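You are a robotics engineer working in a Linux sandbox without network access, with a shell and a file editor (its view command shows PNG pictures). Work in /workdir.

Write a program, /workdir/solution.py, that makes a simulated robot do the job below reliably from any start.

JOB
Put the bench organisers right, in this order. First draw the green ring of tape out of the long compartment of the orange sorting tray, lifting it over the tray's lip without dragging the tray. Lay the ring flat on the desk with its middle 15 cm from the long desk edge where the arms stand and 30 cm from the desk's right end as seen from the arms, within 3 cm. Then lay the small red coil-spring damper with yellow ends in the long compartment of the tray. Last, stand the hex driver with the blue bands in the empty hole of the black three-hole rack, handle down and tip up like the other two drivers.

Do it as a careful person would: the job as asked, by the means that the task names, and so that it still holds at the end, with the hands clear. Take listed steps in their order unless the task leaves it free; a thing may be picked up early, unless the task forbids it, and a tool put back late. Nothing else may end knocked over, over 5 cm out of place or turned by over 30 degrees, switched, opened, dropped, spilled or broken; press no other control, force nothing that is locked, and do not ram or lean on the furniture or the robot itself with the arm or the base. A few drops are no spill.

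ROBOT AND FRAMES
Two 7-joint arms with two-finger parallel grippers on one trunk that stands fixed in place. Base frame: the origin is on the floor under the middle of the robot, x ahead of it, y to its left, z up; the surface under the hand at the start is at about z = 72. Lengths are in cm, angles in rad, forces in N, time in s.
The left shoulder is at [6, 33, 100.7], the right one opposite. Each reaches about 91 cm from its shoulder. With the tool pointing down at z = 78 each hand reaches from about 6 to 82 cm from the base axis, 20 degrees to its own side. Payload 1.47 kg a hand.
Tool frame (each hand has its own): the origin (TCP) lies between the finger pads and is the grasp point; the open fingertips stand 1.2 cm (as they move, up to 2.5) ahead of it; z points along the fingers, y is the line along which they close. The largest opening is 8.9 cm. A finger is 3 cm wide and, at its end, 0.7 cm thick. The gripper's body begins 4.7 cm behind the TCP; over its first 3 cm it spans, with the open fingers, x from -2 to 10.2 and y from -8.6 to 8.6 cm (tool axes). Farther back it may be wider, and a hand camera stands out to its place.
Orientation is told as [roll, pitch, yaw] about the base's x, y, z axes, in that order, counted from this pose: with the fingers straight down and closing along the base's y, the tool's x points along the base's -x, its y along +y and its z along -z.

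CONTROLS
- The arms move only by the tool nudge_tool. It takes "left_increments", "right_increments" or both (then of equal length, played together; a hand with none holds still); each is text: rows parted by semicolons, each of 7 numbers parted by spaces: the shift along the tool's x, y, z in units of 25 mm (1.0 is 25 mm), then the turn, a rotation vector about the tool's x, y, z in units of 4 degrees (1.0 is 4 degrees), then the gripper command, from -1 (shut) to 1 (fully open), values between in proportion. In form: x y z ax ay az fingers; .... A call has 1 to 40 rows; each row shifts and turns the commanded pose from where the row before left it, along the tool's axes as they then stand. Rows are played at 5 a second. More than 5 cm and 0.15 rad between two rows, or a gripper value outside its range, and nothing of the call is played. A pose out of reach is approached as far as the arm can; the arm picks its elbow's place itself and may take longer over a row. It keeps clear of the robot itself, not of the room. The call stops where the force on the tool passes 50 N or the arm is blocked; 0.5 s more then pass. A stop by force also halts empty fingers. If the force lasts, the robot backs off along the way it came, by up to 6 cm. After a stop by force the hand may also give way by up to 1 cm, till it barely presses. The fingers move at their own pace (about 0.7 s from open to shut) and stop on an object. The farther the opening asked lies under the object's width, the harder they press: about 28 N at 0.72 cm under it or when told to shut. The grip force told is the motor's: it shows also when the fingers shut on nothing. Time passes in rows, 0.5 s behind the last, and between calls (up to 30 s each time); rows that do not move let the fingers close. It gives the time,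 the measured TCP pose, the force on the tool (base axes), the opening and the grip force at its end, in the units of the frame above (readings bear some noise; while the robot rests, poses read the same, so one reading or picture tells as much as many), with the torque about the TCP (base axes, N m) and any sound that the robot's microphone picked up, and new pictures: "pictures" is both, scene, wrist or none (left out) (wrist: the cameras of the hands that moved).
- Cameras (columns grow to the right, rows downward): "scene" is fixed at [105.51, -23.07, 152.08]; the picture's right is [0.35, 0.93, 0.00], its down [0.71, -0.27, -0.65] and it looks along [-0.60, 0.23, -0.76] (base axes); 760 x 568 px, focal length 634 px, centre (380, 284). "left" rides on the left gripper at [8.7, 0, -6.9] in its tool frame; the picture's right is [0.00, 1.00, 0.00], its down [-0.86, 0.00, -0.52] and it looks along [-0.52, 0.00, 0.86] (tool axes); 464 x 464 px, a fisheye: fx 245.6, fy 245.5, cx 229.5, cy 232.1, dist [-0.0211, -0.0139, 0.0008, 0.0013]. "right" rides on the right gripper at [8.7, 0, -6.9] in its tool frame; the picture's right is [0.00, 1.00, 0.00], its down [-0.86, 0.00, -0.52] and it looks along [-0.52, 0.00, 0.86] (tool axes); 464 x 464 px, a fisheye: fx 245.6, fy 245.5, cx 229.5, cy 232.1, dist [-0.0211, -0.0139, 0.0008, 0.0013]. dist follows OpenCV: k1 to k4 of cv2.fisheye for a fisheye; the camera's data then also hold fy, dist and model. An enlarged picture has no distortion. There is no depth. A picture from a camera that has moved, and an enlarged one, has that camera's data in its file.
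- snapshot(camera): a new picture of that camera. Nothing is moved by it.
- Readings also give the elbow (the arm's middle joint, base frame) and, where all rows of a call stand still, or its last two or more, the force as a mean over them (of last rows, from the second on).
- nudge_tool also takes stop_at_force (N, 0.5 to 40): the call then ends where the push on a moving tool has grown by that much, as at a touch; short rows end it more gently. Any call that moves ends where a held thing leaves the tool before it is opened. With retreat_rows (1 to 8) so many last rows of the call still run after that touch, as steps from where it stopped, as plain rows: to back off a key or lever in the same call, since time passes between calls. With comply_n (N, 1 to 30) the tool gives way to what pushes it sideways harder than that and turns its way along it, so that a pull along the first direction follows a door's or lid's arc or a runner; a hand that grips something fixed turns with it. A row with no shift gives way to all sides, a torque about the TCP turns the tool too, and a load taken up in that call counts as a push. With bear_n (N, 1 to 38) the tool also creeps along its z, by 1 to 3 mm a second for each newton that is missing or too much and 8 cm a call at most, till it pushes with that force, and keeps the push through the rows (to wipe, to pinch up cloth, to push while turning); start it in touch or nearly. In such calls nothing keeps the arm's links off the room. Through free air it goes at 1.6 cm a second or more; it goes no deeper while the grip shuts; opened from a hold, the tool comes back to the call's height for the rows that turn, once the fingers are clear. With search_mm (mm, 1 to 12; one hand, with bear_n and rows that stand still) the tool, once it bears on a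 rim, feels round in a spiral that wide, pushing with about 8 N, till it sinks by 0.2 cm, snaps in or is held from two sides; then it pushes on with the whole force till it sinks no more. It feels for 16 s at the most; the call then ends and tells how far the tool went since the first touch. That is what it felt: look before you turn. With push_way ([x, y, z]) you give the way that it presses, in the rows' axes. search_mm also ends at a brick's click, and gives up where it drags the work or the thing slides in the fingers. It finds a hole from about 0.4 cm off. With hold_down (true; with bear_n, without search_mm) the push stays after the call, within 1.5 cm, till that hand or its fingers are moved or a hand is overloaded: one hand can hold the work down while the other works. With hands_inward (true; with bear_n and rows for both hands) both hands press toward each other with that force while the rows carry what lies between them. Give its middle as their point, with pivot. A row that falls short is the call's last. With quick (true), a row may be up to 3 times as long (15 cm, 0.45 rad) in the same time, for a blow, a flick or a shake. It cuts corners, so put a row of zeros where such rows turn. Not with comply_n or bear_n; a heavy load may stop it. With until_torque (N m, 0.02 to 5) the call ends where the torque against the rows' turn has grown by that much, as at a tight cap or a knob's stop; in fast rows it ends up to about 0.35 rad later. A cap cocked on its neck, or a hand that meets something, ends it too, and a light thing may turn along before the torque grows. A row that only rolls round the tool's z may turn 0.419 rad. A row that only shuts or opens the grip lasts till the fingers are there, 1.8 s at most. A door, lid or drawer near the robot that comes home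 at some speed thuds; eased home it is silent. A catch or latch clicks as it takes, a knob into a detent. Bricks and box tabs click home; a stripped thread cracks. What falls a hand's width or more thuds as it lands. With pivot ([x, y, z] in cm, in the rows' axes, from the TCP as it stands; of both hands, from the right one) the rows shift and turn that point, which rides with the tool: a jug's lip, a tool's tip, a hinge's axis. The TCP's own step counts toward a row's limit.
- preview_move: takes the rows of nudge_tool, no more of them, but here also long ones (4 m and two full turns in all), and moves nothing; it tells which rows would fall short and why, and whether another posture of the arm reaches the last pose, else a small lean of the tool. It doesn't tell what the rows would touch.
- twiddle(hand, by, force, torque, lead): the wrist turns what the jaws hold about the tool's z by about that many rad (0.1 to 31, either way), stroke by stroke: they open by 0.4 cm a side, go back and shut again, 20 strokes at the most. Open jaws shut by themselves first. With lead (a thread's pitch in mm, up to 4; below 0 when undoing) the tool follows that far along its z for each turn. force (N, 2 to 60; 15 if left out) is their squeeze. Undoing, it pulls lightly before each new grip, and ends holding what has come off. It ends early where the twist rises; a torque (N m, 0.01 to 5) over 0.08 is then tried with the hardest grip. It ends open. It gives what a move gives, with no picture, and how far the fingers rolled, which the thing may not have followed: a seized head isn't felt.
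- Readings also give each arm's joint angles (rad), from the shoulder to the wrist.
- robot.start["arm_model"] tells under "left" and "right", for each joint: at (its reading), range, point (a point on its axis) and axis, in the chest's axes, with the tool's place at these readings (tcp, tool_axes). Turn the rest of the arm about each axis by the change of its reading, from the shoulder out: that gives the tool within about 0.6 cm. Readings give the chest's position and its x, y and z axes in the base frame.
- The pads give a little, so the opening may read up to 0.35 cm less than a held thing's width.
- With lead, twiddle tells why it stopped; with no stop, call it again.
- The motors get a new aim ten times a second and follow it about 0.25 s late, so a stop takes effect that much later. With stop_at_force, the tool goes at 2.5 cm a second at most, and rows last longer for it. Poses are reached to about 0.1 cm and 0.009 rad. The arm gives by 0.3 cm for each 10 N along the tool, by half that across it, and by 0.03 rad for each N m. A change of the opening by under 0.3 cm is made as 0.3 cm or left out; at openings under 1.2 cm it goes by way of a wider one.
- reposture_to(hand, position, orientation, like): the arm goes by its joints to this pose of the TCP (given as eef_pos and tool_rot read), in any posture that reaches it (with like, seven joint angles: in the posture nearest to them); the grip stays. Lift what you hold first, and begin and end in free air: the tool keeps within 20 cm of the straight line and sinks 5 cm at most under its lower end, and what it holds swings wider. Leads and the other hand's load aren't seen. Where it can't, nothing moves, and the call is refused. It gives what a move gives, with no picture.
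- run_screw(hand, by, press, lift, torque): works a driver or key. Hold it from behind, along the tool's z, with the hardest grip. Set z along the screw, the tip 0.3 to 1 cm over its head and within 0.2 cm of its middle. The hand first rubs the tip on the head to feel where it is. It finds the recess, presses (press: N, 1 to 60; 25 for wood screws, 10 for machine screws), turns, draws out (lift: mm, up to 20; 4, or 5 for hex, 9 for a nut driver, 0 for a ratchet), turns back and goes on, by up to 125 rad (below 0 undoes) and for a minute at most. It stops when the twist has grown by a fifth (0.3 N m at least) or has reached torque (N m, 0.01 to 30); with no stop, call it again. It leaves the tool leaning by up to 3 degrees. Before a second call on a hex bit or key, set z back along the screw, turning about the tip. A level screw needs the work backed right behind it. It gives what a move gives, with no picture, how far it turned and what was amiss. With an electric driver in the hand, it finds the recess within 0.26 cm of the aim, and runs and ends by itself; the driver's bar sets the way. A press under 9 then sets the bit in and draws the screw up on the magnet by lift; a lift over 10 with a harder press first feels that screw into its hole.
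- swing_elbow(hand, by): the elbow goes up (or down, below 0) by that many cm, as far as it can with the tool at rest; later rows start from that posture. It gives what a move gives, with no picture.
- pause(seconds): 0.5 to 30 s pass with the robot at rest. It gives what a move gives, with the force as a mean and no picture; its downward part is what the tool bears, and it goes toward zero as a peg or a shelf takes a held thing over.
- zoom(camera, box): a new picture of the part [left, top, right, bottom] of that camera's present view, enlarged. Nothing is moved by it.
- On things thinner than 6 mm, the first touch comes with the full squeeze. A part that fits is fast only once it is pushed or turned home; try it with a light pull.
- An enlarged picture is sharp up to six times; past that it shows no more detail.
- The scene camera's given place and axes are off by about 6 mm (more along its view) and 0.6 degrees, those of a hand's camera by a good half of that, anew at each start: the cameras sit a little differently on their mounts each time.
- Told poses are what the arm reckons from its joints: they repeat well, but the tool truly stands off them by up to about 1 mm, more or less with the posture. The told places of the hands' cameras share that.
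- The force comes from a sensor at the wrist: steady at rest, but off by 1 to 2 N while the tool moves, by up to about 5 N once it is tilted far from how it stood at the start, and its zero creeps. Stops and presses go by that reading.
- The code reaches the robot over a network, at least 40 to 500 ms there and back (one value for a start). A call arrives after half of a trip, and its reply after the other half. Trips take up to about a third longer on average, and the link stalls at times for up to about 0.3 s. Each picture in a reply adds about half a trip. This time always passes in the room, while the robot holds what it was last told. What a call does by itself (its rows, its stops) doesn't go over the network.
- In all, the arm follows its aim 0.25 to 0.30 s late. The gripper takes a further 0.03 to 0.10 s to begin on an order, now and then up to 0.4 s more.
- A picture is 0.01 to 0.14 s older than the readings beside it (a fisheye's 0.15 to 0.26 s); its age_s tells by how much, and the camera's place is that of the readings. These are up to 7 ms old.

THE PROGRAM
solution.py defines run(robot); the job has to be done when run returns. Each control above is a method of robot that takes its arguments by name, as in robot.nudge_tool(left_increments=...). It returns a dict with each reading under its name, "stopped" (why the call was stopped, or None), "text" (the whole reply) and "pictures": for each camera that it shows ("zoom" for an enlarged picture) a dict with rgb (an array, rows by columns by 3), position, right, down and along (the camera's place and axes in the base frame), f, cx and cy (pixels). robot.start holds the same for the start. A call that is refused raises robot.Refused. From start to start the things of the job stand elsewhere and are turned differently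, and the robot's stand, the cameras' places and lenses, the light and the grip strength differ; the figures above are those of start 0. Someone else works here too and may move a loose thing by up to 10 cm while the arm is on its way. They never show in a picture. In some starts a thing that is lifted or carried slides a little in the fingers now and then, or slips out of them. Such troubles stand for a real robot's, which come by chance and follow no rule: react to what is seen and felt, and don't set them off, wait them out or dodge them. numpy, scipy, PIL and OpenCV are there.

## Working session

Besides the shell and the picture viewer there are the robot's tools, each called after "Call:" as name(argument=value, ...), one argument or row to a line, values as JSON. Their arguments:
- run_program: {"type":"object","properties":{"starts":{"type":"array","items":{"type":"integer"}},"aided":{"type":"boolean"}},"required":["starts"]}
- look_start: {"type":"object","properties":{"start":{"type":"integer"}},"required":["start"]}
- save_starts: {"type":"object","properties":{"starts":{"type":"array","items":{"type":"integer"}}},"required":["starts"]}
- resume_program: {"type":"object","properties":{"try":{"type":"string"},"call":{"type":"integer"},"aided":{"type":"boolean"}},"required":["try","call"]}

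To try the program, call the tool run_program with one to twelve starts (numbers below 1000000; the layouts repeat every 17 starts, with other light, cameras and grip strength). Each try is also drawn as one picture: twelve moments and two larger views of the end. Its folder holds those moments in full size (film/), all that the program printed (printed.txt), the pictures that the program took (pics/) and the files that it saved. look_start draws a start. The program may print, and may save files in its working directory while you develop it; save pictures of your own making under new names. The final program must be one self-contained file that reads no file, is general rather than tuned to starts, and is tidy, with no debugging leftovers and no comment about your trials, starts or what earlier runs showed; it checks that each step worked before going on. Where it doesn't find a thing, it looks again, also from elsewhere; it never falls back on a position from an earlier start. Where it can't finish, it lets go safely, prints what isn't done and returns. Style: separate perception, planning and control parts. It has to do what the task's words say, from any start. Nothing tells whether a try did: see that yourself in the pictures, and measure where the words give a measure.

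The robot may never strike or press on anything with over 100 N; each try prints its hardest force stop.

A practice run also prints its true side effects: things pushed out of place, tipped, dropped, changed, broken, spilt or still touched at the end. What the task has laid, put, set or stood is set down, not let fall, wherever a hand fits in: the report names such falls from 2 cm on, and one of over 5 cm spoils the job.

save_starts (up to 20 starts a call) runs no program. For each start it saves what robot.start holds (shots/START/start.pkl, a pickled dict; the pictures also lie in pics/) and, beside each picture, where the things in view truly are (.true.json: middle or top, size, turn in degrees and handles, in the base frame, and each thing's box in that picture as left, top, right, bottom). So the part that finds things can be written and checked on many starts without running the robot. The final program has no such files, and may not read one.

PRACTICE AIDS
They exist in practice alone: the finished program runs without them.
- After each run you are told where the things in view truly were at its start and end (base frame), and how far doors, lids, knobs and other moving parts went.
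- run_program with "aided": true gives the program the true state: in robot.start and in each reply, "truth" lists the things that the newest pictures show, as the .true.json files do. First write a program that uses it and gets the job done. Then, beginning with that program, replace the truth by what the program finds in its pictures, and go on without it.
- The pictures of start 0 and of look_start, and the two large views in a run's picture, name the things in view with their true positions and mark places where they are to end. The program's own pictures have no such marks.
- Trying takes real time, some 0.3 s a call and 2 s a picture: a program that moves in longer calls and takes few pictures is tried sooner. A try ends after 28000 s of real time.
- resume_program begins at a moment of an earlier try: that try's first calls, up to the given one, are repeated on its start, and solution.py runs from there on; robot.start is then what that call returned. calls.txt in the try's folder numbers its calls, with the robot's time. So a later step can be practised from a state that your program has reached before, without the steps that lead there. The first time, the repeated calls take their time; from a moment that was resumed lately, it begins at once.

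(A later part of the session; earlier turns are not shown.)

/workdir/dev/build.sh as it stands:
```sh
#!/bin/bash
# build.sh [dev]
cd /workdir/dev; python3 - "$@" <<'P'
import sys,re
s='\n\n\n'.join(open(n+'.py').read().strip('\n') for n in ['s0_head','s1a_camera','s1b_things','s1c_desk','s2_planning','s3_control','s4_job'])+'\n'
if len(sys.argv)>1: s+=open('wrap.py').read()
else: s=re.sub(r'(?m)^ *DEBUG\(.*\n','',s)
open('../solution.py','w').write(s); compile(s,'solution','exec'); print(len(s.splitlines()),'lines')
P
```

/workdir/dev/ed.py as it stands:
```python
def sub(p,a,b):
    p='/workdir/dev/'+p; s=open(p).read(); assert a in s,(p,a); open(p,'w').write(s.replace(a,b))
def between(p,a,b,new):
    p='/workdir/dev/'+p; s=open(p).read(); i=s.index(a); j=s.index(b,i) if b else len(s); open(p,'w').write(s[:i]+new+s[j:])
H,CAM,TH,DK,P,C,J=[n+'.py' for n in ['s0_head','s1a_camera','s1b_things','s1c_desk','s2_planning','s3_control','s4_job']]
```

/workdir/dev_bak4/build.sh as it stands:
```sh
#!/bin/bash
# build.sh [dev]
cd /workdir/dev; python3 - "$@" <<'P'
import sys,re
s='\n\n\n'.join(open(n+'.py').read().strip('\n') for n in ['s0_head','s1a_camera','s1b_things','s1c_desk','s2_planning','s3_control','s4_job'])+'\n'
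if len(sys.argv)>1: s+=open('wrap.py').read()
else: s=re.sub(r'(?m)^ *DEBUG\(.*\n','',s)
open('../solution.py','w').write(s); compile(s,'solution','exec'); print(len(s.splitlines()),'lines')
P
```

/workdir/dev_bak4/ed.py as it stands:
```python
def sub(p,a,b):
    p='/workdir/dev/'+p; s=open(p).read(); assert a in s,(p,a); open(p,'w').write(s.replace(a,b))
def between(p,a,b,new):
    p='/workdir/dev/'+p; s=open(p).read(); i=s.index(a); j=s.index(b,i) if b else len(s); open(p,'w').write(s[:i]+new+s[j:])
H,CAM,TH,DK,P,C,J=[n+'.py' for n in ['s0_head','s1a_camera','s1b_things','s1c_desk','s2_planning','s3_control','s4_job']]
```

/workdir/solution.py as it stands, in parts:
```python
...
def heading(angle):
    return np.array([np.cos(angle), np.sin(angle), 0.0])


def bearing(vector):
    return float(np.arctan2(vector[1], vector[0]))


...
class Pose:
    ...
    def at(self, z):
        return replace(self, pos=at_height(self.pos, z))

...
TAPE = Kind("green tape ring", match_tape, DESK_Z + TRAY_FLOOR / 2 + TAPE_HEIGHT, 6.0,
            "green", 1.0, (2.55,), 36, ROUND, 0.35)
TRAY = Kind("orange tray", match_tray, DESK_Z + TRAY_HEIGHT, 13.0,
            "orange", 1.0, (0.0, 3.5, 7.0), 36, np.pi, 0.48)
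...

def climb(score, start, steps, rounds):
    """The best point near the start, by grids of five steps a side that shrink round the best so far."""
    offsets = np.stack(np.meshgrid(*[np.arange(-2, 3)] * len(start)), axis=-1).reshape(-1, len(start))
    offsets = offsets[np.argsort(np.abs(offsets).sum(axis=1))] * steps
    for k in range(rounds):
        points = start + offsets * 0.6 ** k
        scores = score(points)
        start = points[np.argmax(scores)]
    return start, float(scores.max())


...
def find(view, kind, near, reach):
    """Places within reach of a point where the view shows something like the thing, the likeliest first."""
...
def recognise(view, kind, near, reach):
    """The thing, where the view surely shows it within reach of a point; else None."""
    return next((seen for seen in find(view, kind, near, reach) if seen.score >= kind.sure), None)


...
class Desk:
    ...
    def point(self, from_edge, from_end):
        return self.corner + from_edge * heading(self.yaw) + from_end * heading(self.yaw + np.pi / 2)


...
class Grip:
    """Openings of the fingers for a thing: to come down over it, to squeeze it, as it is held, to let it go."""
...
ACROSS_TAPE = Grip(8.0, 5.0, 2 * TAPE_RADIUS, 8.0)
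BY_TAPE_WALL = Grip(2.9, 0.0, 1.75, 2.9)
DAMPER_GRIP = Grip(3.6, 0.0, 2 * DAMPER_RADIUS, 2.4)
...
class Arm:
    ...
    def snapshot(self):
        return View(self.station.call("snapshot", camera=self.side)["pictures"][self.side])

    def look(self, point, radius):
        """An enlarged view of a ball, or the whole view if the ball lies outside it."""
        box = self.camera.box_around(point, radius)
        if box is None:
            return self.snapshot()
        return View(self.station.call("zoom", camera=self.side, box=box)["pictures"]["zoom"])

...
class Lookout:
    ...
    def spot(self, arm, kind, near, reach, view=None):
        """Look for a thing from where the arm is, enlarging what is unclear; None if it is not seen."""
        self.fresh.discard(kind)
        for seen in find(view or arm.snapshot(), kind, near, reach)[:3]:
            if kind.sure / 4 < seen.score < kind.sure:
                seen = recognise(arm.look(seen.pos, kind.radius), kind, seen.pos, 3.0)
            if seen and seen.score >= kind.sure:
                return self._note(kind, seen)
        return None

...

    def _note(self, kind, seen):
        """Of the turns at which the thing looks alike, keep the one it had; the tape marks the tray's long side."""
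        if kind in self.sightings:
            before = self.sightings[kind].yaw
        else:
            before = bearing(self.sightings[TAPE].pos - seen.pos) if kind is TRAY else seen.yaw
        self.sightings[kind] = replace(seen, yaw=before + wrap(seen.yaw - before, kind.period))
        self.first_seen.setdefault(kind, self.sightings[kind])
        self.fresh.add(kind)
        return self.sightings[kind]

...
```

```bash
cd /workdir && grep -h "lay_tape/take/set_fingers" runs/0[123]*/log.txt | awk '{for(i=1;i<=NF;i++) if($i ~ /^lay_tape/) print $(i-2)}' | sort -n | uniq -c | awk '{printf "%s:%s ",$2,$1}'; echo; cd dev && python3 - <<'P'
from ed import *
sub(TH,'def climb(score, start, steps, rounds):','''def in_line_with(kind, point):
    """The kind, matched only where its axis is turned less than 45 degrees from the line to a point."""
    def match(at):
        along, across = (np.abs(np.sum((point - at.origin) * axis, axis=(1, 2))) for axis in (at.ahead, at.left))
        return kind.match(at) * (along > across)
    return replace(kind, match=match)


def climb(score, start, steps, rounds):''')
sub(J,'''        for seen in find(view or arm.snapshot(), kind, near, reach)[:3]:
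            if kind.sure / 4 < seen.score < kind.sure:
                seen = recognise(arm.look(seen.pos, kind.radius), kind, seen.pos, 3.0)
''','''        sought = in_line_with(TRAY, self._beyond_bay()) if kind is TRAY else kind
        for seen in find(view or arm.snapshot(), sought, near, reach)[:3]:
            if kind.sure / 4 < seen.score < kind.sure:
                seen = recognise(arm.look(seen.pos, kind.radius), sought, seen.pos, 3.0)
''')
sub(J,'''    def _note(self, kind, seen):
        """Of the turns at which the thing looks alike, keep the one it had; the tape marks the tray's long side."""
        if kind in self.sightings:
            before = self.sightings[kind].yaw
        else:
            before = bearing(self.sightings[TAPE].pos - seen.pos) if kind is TRAY else seen.yaw
''','''    def _beyond_bay(self):
        """A point on the side of the tray's long compartment, which its outline does not tell; at first, the tape."""
        tray = self.sightings.get(TRAY)
        return tray.pos + 100.0 * heading(tray.yaw) if tray else self.sightings[TAPE].pos

    def _note(self, kind, seen):
        """Of the turns at which the thing looks alike, keep the one it had."""
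        before = bearing(self._beyond_bay() - seen.pos) if kind is TRAY else self.sightings.get(kind, seen).yaw
''')
P
./build.sh; awk 'length>120' ../solution.py; cp ../solution.py ../solution_v8.py; ./build.sh dev
```

```text
-91.0:4 -90.0:6 -89.0:2 1.4:1 1.41:1 1.44:1 1.72:1 1.73:1 1.79:2 1.85:1 1.91:1 2.11:4 2.12:3 2.4:1 2.88:1 2.9:2 2.92:5 6.0:1 6.05:1 6.08:1 6.15:1 6.19:18 6.2:24 6.21:17 6.22:1 6.24:1 6.46:1 6.47:1 6.48:2 
1578 lines
1651 lines
```

Call:
run_program(
  starts=[18,99,24,61,5,14],
  aided=true,
)

```text
start 18: the program ran to its end; ended at 216 s after 131 calls; force stops 0; side effects: none; picture: runs/038_start18/film.png
truly, at the start (base frame, cm): insulating tape middle [43.7, 10.0, 73.3], turned -90.0 degrees; desk front top [37.0, 38.0, 72.0], turned -90.0 degrees; spare damper middle [25.4, 7.7, 72.7], turned -61.0 degrees; sorting tray top [43.7, 10.0, 72.4], turned -90.0 degrees; blue banded hex driver middle [35.4, -22.0, 72.8], turned -90.0 degrees; left rack hole top [68.0, -28.8, 72.4], turned -90.0 degrees; sponge middle [58.0, -1.0, 73.6]; cell checker middle [58.0, 11.0, 73.2], turned -98.0 degrees; measuring cup middle [67.5, 2.5, 75.0], turned -90.0 degrees; sorting tray middle [40.0, 10.0, 73.1], turned -90.0 degrees; ball bearing middle [38.0, 7.2, 72.6], turned -90.0 degrees; charger start button middle [69.2, 18.1, 76.2], slid to -0.0 (shut 0.0, open 0.2); rod end middle [38.1, 13.5, 72.6], turned -100.0 degrees; rod end middle [37.5, 12.1, 72.6], turned -15.0 degrees; ball bearing middle [36.0, 5.7, 72.6], turned -90.0 degrees; ball bearing middle [35.0, 8.0, 72.6], turned -90.0 degrees
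truly, at the end (base frame, cm): insulating tape middle [38.0, -9.7, 72.9], turned -90.0 degrees; desk front top [37.0, 38.0, 72.0], turned -90.0 degrees; spare damper middle [43.7, 10.1, 73.1], turned -90.0 degrees; sorting tray top [43.7, 10.0, 72.4], turned -90.0 degrees; blue banded hex driver middle [68.2, -28.9, 80.8], turned 76.0 degrees; left rack hole top [68.0, -28.8, 72.4], turned -90.0 degrees; large sealing ring middle [58.6, 66.3, 72.9], turned -90.0 degrees; wheel nut middle [56.6, 34.3, 72.7], turned -90.0 degrees
truly, parts that move: charger start button slides from 0 (shut) to 2 (open) mm: -0 at the start, -0 to -0 on the way, -0 at the end; kitchen scale tare button slides from 0 (shut) to 2 (open) mm: -0 at the start, -0 to -0 on the way, -0 at the end; charger mode dial turns from -35 (shut) to 35 (open) degrees: 35 at the start, 35 to 35 on the way, 35 at the end
Setback: the blue-banded driver is not where it was seen
All three steps are done.

start 99: the program ran to its end; ended at 193 s after 121 calls; force stops 0; side effects: none; picture: runs/038_start99/film.png
truly, at the start (base frame, cm): insulating tape middle [69.8, 15.1, 73.3], turned -135.0 degrees; desk front top [84.8, 39.6, 72.0], turned -135.0 degrees; spare damper middle [74.4, 43.2, 72.7], turned -59.0 degrees; sorting tray top [69.8, 15.1, 72.4], turned -135.0 degrees; blue banded hex driver middle [41.3, -1.7, 72.8], turned -135.0 degrees; left rack hole top [59.5, -29.5, 72.4], turned -135.0 degrees; bottle cap middle [66.1, -22.3, 82.7], turned -135.0 degrees; cleaning toothbrush middle [55.5, -13.1, 72.8], turned -132.0 degrees; dusting brush middle [58.7, -16.3, 72.8], turned -127.0 degrees; red banded hex driver middle [57.3, -31.8, 80.8], turned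 -135.0 degrees; silver banded hex driver middle [55.0, -34.1, 80.8], turned -135.0 degrees; shock oil bottle middle [66.1, -22.3, 77.6], turned -135.0 degrees; driver rack middle [57.3, -31.8, 74.5], turned -135.0 degrees; ball bearing middle [61.3, 17.5, 72.6], turned -135.0 degrees; ball bearing middle [62.2, 19.8, 72.6], turned -135.0 degrees; ball bearing middle [63.8, 17.1, 72.6], turned -135.0 degrees
truly, at the end (base frame, cm): insulating tape middle [51.2, 4.3, 72.9], turned -135.0 degrees; desk front top [84.8, 39.6, 72.0], turned -135.0 degrees; spare damper middle [70.0, 15.1, 73.1], turned -135.0 degrees; sorting tray top [69.8, 15.1, 72.4], turned -135.0 degrees; blue banded hex driver middle [59.5, -29.6, 80.8], turned 43.0 degrees; left rack hole top [59.5, -29.5, 72.4], turned -135.0 degrees; silver banded hex driver middle [55.0, -34.1, 80.8], turned -135.0 degrees; red banded hex driver middle [57.3, -31.8, 80.8], turned -135.0 degrees
truly, parts that move: kitchen scale tare button slides from 0 (shut) to 2 (open) mm: -0 at the start, -0 to -0 on the way, -0 at the end
Setback: the blue-banded driver is not where it was seen
All three steps are done.

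start 24: the program ran to its end; ended at 219 s after 133 calls; force stops 0; side effects: none; picture: runs/038_start24/film.png
truly, at the start (base frame, cm): insulating tape middle [38.7, 15.0, 73.3], turned -90.0 degrees; desk front top [32.0, 43.0, 72.0], turned -90.0 degrees; spare damper middle [35.3, 28.8, 72.7], turned 136.0 degrees; sorting tray top [38.7, 15.0, 72.4], turned -90.0 degrees; blue banded hex driver middle [30.4, -17.0, 72.8], turned -90.0 degrees; left rack hole top [63.0, -23.8, 72.4], turned -90.0 degrees; bottle cap middle [62.5, -14.0, 82.7], turned -90.0 degrees; red banded hex driver middle [63.0, -27.0, 80.8], turned -90.0 degrees; silver banded hex driver middle [63.0, -30.2, 80.8], turned -90.0 degrees; driver rack middle [63.0, -27.0, 74.5], turned -90.0 degrees; shock oil bottle middle [62.5, -14.0, 77.6], turned -90.0 degrees; charger mode dial middle [64.2, 26.4, 77.0], turned to 35.0 degrees (shut -35.0, open 35.0); wheel nut middle [51.6, 37.6, 72.7], turned -70.0 degrees; dusting brush middle [53.0, -15.0, 72.8], turned -82.0 degrees; wheel nut middle [53.4, 37.6, 72.7], turned -30.0 degrees; wheel nut middle [51.6, 39.3, 72.7], turned -90.0 degrees
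truly, at the end (base frame, cm): insulating tape middle [32.8, -4.6, 72.9], turned -85.0 degrees; desk front top [32.0, 43.0, 72.0], turned -90.0 degrees; spare damper middle [38.6, 15.1, 73.1], turned 90.0 degrees; sorting tray top [38.7, 15.0, 72.4], turned -90.0 degrees; blue banded hex driver middle [63.0, -23.8, 80.8], turned 73.0 degrees; left rack hole top [63.0, -23.8, 72.4], turned -90.0 degrees; wheel nut middle [51.6, 39.3, 72.7], turned -90.0 degrees; wheel nut middle [51.6, 37.6, 72.7], turned -70.0 degrees; wheel nut middle [53.4, 39.3, 72.7], turned -50.0 degrees; parts dish middle [52.5, 38.4, 72.8], turned -90.0 degrees; large sealing ring middle [53.6, 71.3, 72.9], turned -90.0 degrees; wheel nut middle [53.4, 37.6, 72.7], turned -30.0 degrees; bag zip strip middle [61.1, 63.5, 72.5], turned -90.0 degrees; socket spanner middle [57.1, 74.7, 73.2], turned -125.0 degrees; motor mount middle [55.0, 78.1, 73.2], turned -110.0 degrees
truly, parts that move: charger mode dial turns from -35 (shut) to 35 (open) degrees: 35 at the start, 35 to 35 on the way, 35 at the end; kitchen scale tare button slides from 0 (shut) to 2 (open) mm: -0 at the start, -0 to -0 on the way, -0 at the end; charger start button slides from 0 (shut) to 2 (open) mm: -0 at the start, -0 to -0 on the way, -0 at the end
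Setback: stopped (right hand): the held thing left the tool
All three steps are done.

start 61: the program ran to its end; ended at 246 s after 162 calls; force stops 0; side effects: none; picture: runs/038_start61/film.png
truly, at the start (base frame, cm): insulating tape middle [38.7, 0.0, 73.3], turned -90.0 degrees; desk front top [32.0, 28.0, 72.0], turned -90.0 degrees; spare damper middle [23.6, 32.3, 72.7], turned -74.0 degrees; sorting tray top [38.7, 0.0, 72.4], turned -90.0 degrees; blue banded hex driver middle [30.4, -32.0, 72.8], turned -90.0 degrees; left rack hole top [63.0, -38.8, 72.4], turned -90.0 degrees; cell checker middle [53.0, 1.0, 73.2], turned -98.0 degrees; bottle cap middle [62.5, -29.0, 82.7], turned -90.0 degrees; charger mode dial middle [64.2, 11.4, 77.0], turned to 35.0 degrees (shut -35.0, open 35.0); charger start button middle [64.2, 8.1, 76.2], slid to -0.0 (shut 0.0, open 0.2); rod end middle [33.1, 3.5, 72.6], turned -100.0 degrees; sorting tray middle [35.0, 0.0, 73.1], turned -90.0 degrees; rod end middle [32.5, 2.1, 72.6], turned -15.0 degrees; rod end middle [30.2, 4.0, 72.6], turned -70.0 degrees; ball bearing middle [33.0, -2.8, 72.6], turned -90.0 degrees; wheel nut middle [51.6, 22.6, 72.7], turned -70.0 degrees
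truly, at the end (base frame, cm): insulating tape middle [33.3, -19.2, 72.9], turned -90.0 degrees; desk front top [32.0, 28.0, 72.0], turned -90.0 degrees; spare damper middle [38.8, -0.2, 73.1], turned -92.0 degrees; sorting tray top [38.7, 0.0, 72.4], turned -90.0 degrees; blue banded hex driver middle [63.1, -38.7, 80.8], turned 85.0 degrees; left rack hole top [63.0, -38.8, 72.4], turned -90.0 degrees; large sealing ring middle [53.6, 56.3, 72.9], turned -90.0 degrees; motor mount middle [55.0, 63.1, 73.2], turned -110.0 degrees; socket spanner middle [57.1, 59.7, 73.2], turned -125.0 degrees; foam tape pad middle [55.5, 67.9, 73.2], turned -118.0 degrees; silver banded hex driver middle [63.0, -45.2, 80.8], turned -90.0 degrees; red banded hex driver middle [63.0, -42.0, 80.8], turned -90.0 degrees; spares bag film middle [61.0, 66.2, 73.8], its own corners [[50.2, 83.5, 73.0], [50.2, 48.9, 72.5], [71.9, 48.9, 72.5], [71.9, 83.5, 73.0]], 93% lying open; bag zip strip middle [61.1, 48.5, 72.5], turned -90.0 degrees; gear cover middle [55.8, 74.5, 73.3], turned -110.0 degrees; foam strip middle [59.1, 71.0, 73.3], turned -82.0 degrees
truly, parts that move: charger mode dial turns from -35 (shut) to 35 (open) degrees: 35 at the start, 35 to 35 on the way, 35 at the end; charger start button slides from 0 (shut) to 2 (open) mm: -0 at the start, -0 to -0 on the way, -0 at the end; kitchen scale tare button slides from 0 (shut) to 2 (open) mm: -0 at the start, -0 to -0 on the way, -0 at the end
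All three steps are done.

start 5: the program ran to its end; ended at 373 s after 186 calls; force stops 0; side effects: none; picture: runs/038_start5/film.png
truly, at the start (base frame, cm): insulating tape middle [43.7, 15.0, 73.3], turned -90.0 degrees; desk front top [37.0, 43.0, 72.0], turned -90.0 degrees; spare damper middle [42.1, 28.4, 72.7], turned 107.0 degrees; sorting tray top [43.7, 15.0, 72.4], turned -90.0 degrees; blue banded hex driver middle [35.4, -17.0, 72.8], turned -90.0 degrees; left rack hole top [68.0, -23.8, 72.4], turned -90.0 degrees; charger mode dial middle [69.2, 26.4, 77.0], turned to 35.0 degrees (shut -35.0, open 35.0); charger start button middle [69.2, 23.1, 76.2], slid to -0.0 (shut 0.0, open 0.2); cell checker middle [58.0, 16.0, 73.2], turned -98.0 degrees; balance board middle [63.5, 32.5, 72.8], turned -90.0 degrees; battery charger middle [72.0, 28.0, 74.6], turned -90.0 degrees; wheel nut middle [58.4, 37.6, 72.7], turned -30.0 degrees; wheel nut middle [56.6, 37.6, 72.7], turned -70.0 degrees; balance board lead middle [66.4, 36.3, 72.4]; parts dish middle [57.5, 38.4, 72.8], turned -90.0 degrees; wheel nut middle [58.4, 39.3, 72.7], turned -50.0 degrees
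truly, at the end (base frame, cm): insulating tape middle [37.8, -4.9, 72.9], turned -90.0 degrees; desk front top [37.0, 43.0, 72.0], turned -90.0 degrees; spare damper middle [43.7, 15.1, 73.1], turned 90.0 degrees; sorting tray top [43.7, 15.0, 72.4], turned -90.0 degrees; blue banded hex driver middle [68.0, -23.9, 80.8], turned 87.0 degrees; left rack hole top [68.0, -23.8, 72.4], turned -90.0 degrees; parts dish middle [57.5, 38.4, 72.8], turned -90.0 degrees; large sealing ring middle [58.6, 71.3, 72.9], turned -90.0 degrees
truly, parts that move: charger mode dial turns from -35 (shut) to 35 (open) degrees: 35 at the start, 35 to 35 on the way, 35 at the end; charger start button slides from 0 (shut) to 2 (open) mm: -0 at the start, -0 to -0 on the way, -0 at the end; kitchen scale tare button slides from 0 (shut) to 2 (open) mm: -0 at the start, -0 to -0 on the way, -0 at the end
Setback: stopped in row 6 (right hand): the held thing left the tool
Setback: stopped (left hand): the held thing left the tool
Setback: stopped in row 1 (left hand): the held thing left the tool
All three steps are done.

start 14: the program ran to its end; ended at 170 s after 98 calls; force stops 0; side effects: none; picture: runs/038_start14/film.png
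truly, at the start (base frame, cm): insulating tape middle [69.8, 15.1, 73.3], turned -135.0 degrees; desk front top [84.8, 39.6, 72.0], turned -135.0 degrees; spare damper middle [74.4, 43.2, 72.7], turned -59.0 degrees; sorting tray top [69.8, 15.1, 72.4], turned -135.0 degrees; blue banded hex driver middle [41.3, -1.7, 72.8], turned -135.0 degrees; left rack hole top [59.5, -29.5, 72.4], turned -135.0 degrees; bottle cap middle [66.1, -22.3, 82.7], turned -135.0 degrees; cleaning toothbrush middle [55.5, -13.1, 72.8], turned -132.0 degrees; dusting brush middle [58.7, -16.3, 72.8], turned -127.0 degrees; red banded hex driver middle [57.3, -31.8, 80.8], turned -135.0 degrees; silver banded hex driver middle [55.0, -34.1, 80.8], turned -135.0 degrees; shock oil bottle middle [66.1, -22.3, 77.6], turned -135.0 degrees; ball bearing middle [61.3, 17.5, 72.6], turned -135.0 degrees; driver rack middle [57.3, -31.8, 74.5], turned -135.0 degrees; ball bearing middle [62.2, 19.8, 72.6], turned -135.0 degrees; ball bearing middle [63.8, 17.1, 72.6], turned -135.0 degrees
truly, at the end (base frame, cm): insulating tape middle [51.5, 5.0, 72.9], turned -135.0 degrees; desk front top [84.8, 39.6, 72.0], turned -135.0 degrees; spare damper middle [70.0, 15.1, 73.1], turned -135.0 degrees; sorting tray top [69.8, 15.1, 72.4], turned -135.0 degrees; blue banded hex driver middle [59.5, -29.7, 80.8], turned 43.0 degrees; left rack hole top [59.5, -29.5, 72.4], turned -135.0 degrees; silver banded hex driver middle [55.0, -34.1, 80.8], turned -135.0 degrees; red banded hex driver middle [57.3, -31.8, 80.8], turned -134.0 degrees
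truly, parts that move: kitchen scale tare button slides from 0 (shut) to 2 (open) mm: -0 at the start, -0 to -0 on the way, -0 at the end
All three steps are done.
```

```bash
cd /workdir && cp solution_v8.py solution.py; for s in 18 99 24 61 5 14; do echo "== $s"; grep -v "^nud\|^rep" runs/038_start$s/log.txt | grep -E '!!|\*moved|poke|stood|rack check|goal|hole \[|insp' | sed -E 's/ +/ /g; s/insp [0-9]+ ([a-z-]+) .* err/i \1/' | cut -c1-120 | awk '/^ i /{printf "%s;",$0;next}{print}' ; done
```

```text
== 18
 goal [38.05 -9.65 72. ] err [0.05 0.35 0. ]
 i green [ 0.08 -0.03]; i green [ 0.08 -0.03]; i red [ 0.11 -0.2 ]; i red [ 0.06 -0.01]; hole [ 67.92 -28.82 77. ] 272.351 err [-0.08 -0.02]
 i blue-banded [-0.02 -0.04]; *moved blue banded hex driver [ 35.4 -22. 72.8] -90.0 -> [ 37.8 -27.7 72.8] -92.0 90 stand_driver/take/move 124.5
 *moved blue banded hex driver [ 37.8 -27.7 72.8] -92.0 -> [ 38. -28.2 72.8] -92.0 90 stand_driver/take/inspect/snapshot
 !! Setback: the blue-banded driver is not where it was seen
 i blue-banded [-0.22 0.04]; i blue-banded [-0.12 0.03]; rack check 0.525 [-0.67 0.58 0. ]
 poke 0.0 0.0 [ 0.15 -0.09 0.08]
 stood 0.882
 !! All three steps are done.
== 99
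 goal [51.04 4.51 72. ] err [-0.53 -0.44 0. ]
 i green [0.15 0.16]; i green [0.03 0.22]; i red [0.18 0.18]; i red [0.2 0.09]; hole [ 59.56 -29.62 77. ] 224.919 err [ 0.06 -0.12]
 i blue-banded [-0.05 -0.01]; *moved blue banded hex driver [41.3 -1.7 72.8] -135.0 -> [37.2 -6.3 72.8] -133.0 90 stand_driver/take/move 104.2
 *moved blue banded hex driver [37.2 -6.3 72.8] -133.0 -> [35.8 -7.8 72.8] -133.0 90 stand_driver/take/inspect/snapshot 
 !! Setback: the blue-banded driver is not where it was seen
 *moved blue banded hex driver [35.8 -7.8 72.8] -133.0 -> [35.3 -8.5 72.8] -134.0 90 recover/rise/shift 105.9
 i blue-banded [-0.26 0.04]; i blue-banded [-0.14 0.06]; rack check 0.568 [0.09 0.45 0. ]
 poke 0.0 0.0 [-0.05 0.04 0.12]
 stood 0.837
 !! All three steps are done.
== 24
 goal [32.97 -4.69 72. ] err [-0.03 0.31 0. ]
 i green [0.13 0.06]; i green [0.21 0.02]; i red [-0.01 -0.09]; i red [0.03 0.07]; hole [ 62.97 -23.7 77. ] 269.305 err [-0.03 0.1 ]
 i blue-banded [-0.11 0.01]; i blue-banded [-0. 0.11]; *moved blue banded hex driver [ 36.7 -17.6 78.7] -138.0 -> [ 37.2 -16.1 72.8] -150.0 90 stand_driver/insert_driver/carr
 !! Setback: stopped (right hand): the held thing left the tool
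 i blue-banded [0.06 0.19]; i blue-banded [ 0.13 -0.05]; rack check 0.532 [-0.37 0.56 0. ]
 poke 0.0 0.0 [ 0.02 -0.13 -0.02]
 stood 0.832
 !! All three steps are done.
== 61
 goal [ 33.35 -19.37 72. ] err [0.35 0.63 0. ]
 i green [ 0. -0.14]; i green [ 0.11 -0.04]; i red [ 0.13 -0.1 ]; i red [0.02 0.14]; hole [ 63.02 -38.92 77. ] 269.703 err [ 0.02 -0.12]
 i blue-banded [-0.25 -0.12]; i blue-banded [-0.3 -0.17]; i blue-banded [ 0.05 -0.07]; i blue-banded [-0.04 -0.1 ]; rack check 0.6 [-0.9 0.49 0. ]
 poke 0.0 0.0 [-0.05 -0.05 4.64]
 poke 0.32 0.0 [-0.04 -0.03 4.63]
 poke -0.32 0.0 [ 0.01 -0.05 4.64]
 poke 0.0 0.32 [0.05 0.04 4.63]
 poke 0.0 -0.32 [ 0.06 -0.04 0.04]
 stood 0.917
 !! All three steps are done.
== 5
 goal [38.04 -4.94 72. ] err [0.04 0.06 0. ]
 i green [ 0.13 -0.15]; i green [ 0.24 -0.1 ]; i red [0.04 0.02]; i red [0.13 0.03]; hole [ 68.02 -23.82 77. ] 269.373 err [ 0.02 -0.02]
 i blue-banded [-0.04 -0.18]; i blue-banded [ 0. -0.08]; *moved blue banded hex driver [ 35.4 -17. 76.1] -90.0 -> [ 38.2 -17.2 72.8] -117.0 90 stand_driver/insert_driver/carry/
 !! Setback: stopped in row 6 (right hand): the held thing left the tool
 i blue-banded [-0.12 0.16]; i blue-banded [-0.03 0.1 ]; *moved blue banded hex driver [ 40. -18.1 75.4] -92.0 -> [ 39.9 -18. 72.8] -93.0 90 stand_driver/insert_driver/carry/sw
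 !! Setback: stopped (left hand): the held thing left the tool
 i blue-banded [-0.1 0.1]; i blue-banded [-0.01 0.13]; !! Setback: stopped in row 1 (left hand): the held thing left the tool
 i blue-banded [-0.14 0.08]; i blue-banded [-0.07 0.08]; rack check 0.535 [-0.51 0.57 0. ]
 poke 0.0 0.0 [ 0.03 -0.01 0.08]
 stood 0.904
 !! All three steps are done.
== 14
 goal [51.35 5.07 72. ] err [-0.21 0.12 0. ]
 i green [0.01 0.02]; i green [-0.06 0.04]; i red [0.17 0.01]; i red [0.17 0.01]; hole [ 59.44 -29.6 77. ] 225.298 err [-0.06 -0.1 ]
 i blue-banded [-0.06 -0.1 ]; i blue-banded [ 0.13 -0.16]; rack check 0.589 [-0.13 0.57 0. ]
 poke 0.0 0.0 [ 0.09 -0.06 -0.16]
 stood 0.931
 !! All three steps are done.
```

```bash
cd /workdir/dev && python3 - <<'P'
from ed import *
sub(P,'BY_TAPE_WALL = Grip(2.9, 0.0, 1.75, 2.9)','BY_TAPE_WALL = Grip(2.9, 0.0, 1.7, 2.9)')
P
./build.sh; cd ..; awk 'length>120' solution.py | wc -l; grep -c -i "debug\|truth\|open(" solution.py; cp solution.py solution_v8.py; python3 -m pyflakes solution.py 2>&1 | head; diff solution_v6.py solution.py
```

```text
1578 lines
0
0
python3.13: No module named pyflakes
37a38,39
> BODY_FACE, BODY_HALF_WIDTH, BODY_FRONT = 2.0, 5.27, -4.5       # x, y and z of the gripper's white body
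> BODY_CORNER = (1.84, 1.21)                             # the half axes of its rounded front corners
176a179,183
>     def placed(self, position, axes):
>         """Puts the camera at another place, or into another frame."""
>         self.camera = replace(self.camera, position=position, axes=axes)
>         return self
> 
345a353,360
> def in_line_with(kind, point):
>     """The kind, matched only where its axis is turned less than 45 degrees from the line to a point."""
>     def match(at):
>         along, across = (np.abs(np.sum((point - at.origin) * axis, axis=(1, 2))) for axis in (at.ahead, at.left))
>         return kind.match(at) * (along > across)
>     return replace(kind, match=match)
> 
> 
399c414
< # Perception: the desk's edges, and the driver's seat in the fingers
---
> # Perception: the desk's edges, the camera's place on the hand, and the driver's seat in the fingers
459a475,499
> def body_corners(margin):
>     """Points round the two front corners of the gripper's body, in the tool's frame."""
>     (wide, deep), angle = BODY_CORNER, np.linspace(-0.2, np.pi / 2, 14)
>     corner = np.column_stack([np.full(len(angle), BODY_FACE),
>                               BODY_HALF_WIDTH - wide + (wide + margin) * np.cos(angle.clip(0.0)),
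>                               BODY_FRONT - deep + (deep + margin) * np.sin(angle)])
>     return np.vstack([corner, corner * [1, -1, 1]])
> 
> 
> def find_camera_offset(view):
>     """How far a hand's camera sits off its told place, by where it sees the white body against the dark fingers.
> 
>     The view and the offset are in the tool's frame. The offset is zero if the body does not show clearly.
>     """
>     def score(offsets):
>         step = sum(np.sign(margin) * view.sample("dark", body_corners(margin) - offsets[:, None])
>                    for margin in (-0.12, -0.04, 0.04, 0.12)) / 2
>         return np.sqrt(step.clip(0.0, 1.5)).mean(axis=1)
> 
>     span = np.arange(-1.5, 1.6, 0.15)
>     starts = np.stack(np.meshgrid(span, span, span), axis=-1).reshape(-1, 3)
>     offset, clarity = climb(score, starts[np.argmax(score(starts))], np.full(3, 0.07), 6)
>     return offset if clarity > 0.75 else np.zeros(3)
> 
> 
715c755
< BY_TAPE_WALL = Grip(2.9, 0.0, 1.75, 2.9)
---
> BY_TAPE_WALL = Grip(2.9, 0.0, 1.7, 2.9)
944,946c984,986
<         camera = Camera.of(start["pictures"][side])
<         self.mount = replace(camera, position=(camera.position - self.pose.pos) @ self.axes,
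<                              axes=self.axes.T @ camera.axes)
---
>         view = View(start["pictures"][side])
>         self.camera_offset = find_camera_offset(view.placed(CAMERA_IN_TOOL, self.axes.T @ view.camera.axes))
>         self.mount = replace(view.camera, position=CAMERA_IN_TOOL + self.camera_offset)
1110a1151,1154
>     def _view(self, picture):
>         view = View(picture)
>         return view.placed(view.camera.position + self.axes @ self.camera_offset, view.camera.axes)
> 
1112c1156
<         return View(self.station.call("snapshot", camera=self.side)["pictures"][self.side])
---
>         return self._view(self.station.call("snapshot", camera=self.side)["pictures"][self.side])
1119c1163
<         return View(self.station.call("zoom", camera=self.side, box=box)["pictures"]["zoom"])
---
>         return self._view(self.station.call("zoom", camera=self.side, box=box)["pictures"]["zoom"])
1125,1127c1169
<         for view in views:
<             view.camera = replace(view.camera, position=self.mount.position, axes=self.mount.axes)
<         return views
---
>         return [view.placed(self.mount.position, self.mount.axes) for view in views]
1134a1177
> SIGHTING_SPREAD = 4.0    # two sightings of a thing at rest lie closer together than this
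1151c1194,1195
<         for seen in find(view or arm.snapshot(), kind, near, reach)[:3]:
---
>         sought = in_line_with(TRAY, self._beyond_bay()) if kind is TRAY else kind
>         for seen in find(view or arm.snapshot(), sought, near, reach)[:3]:
1153c1197
<                 seen = recognise(arm.look(seen.pos, kind.radius), kind, seen.pos, 3.0)
---
>                 seen = recognise(arm.look(seen.pos, kind.radius), sought, seen.pos, 3.0)
1159c1203
<         """A close look at a thing that is about to be grasped."""
---
>         """A close look at a thing that is about to be grasped; a sure sighting elsewhere serves the next attempt."""
1161c1205,1206
<         seen = find_close(arm.snapshot(), kind, expected.pos, 4.0, (0.0, 1.4, 2.4) if kind in self.strayed else (0.0,))
---
>         rises = (0.0, 1.4, 2.4) if kind in self.strayed else (0.0,)
>         seen = find_close(arm.snapshot(), kind, expected.pos, SIGHTING_SPREAD, rises)
1164a1210,1211
>         if seen and seen.score >= kind.sure:
>             self._note(kind, seen)
1166a1214,1218
>     def _beyond_bay(self):
>         """A point on the side of the tray's long compartment, which its outline does not tell; at first, the tape."""
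>         tray = self.sightings.get(TRAY)
>         return tray.pos + 100.0 * heading(tray.yaw) if tray else self.sightings[TAPE].pos
> 
1168,1172c1220,1221
<         """Of the turns at which the thing looks alike, keep the one it had; the tape marks the tray's long side."""
<         if kind in self.sightings:
<             before = self.sightings[kind].yaw
<         else:
<             before = bearing(self.sightings[TAPE].pos - seen.pos) if kind is TRAY else seen.yaw
---
>         """Of the turns at which the thing looks alike, keep the one it had."""
>         before = bearing(self._beyond_bay() - seen.pos) if kind is TRAY else self.sightings.get(kind, seen).yaw
1218c1267
<         """The hole from straight above, twice, with the hand half a turn apart: the camera's own offset cancels."""
---
>         """The hole from straight above, twice, with the hand half a turn apart: the camera's own error cancels."""
1225c1274
<             if seen is None or flat_distance(seen.pos, hole.pos) > 2.0 or abs(seen.yaw - hole.yaw) > 0.3:
---
>             if seen is None or flat_distance(seen.pos, hole.pos) > SIGHTING_SPREAD or abs(seen.yaw - hole.yaw) > 0.3:
1479c1528
<             if arm.pose.pos[2] < end.pos[2] + 1.4:
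---
>             if arm.pose.pos[2] < end.pos[2] + 1.7:
```

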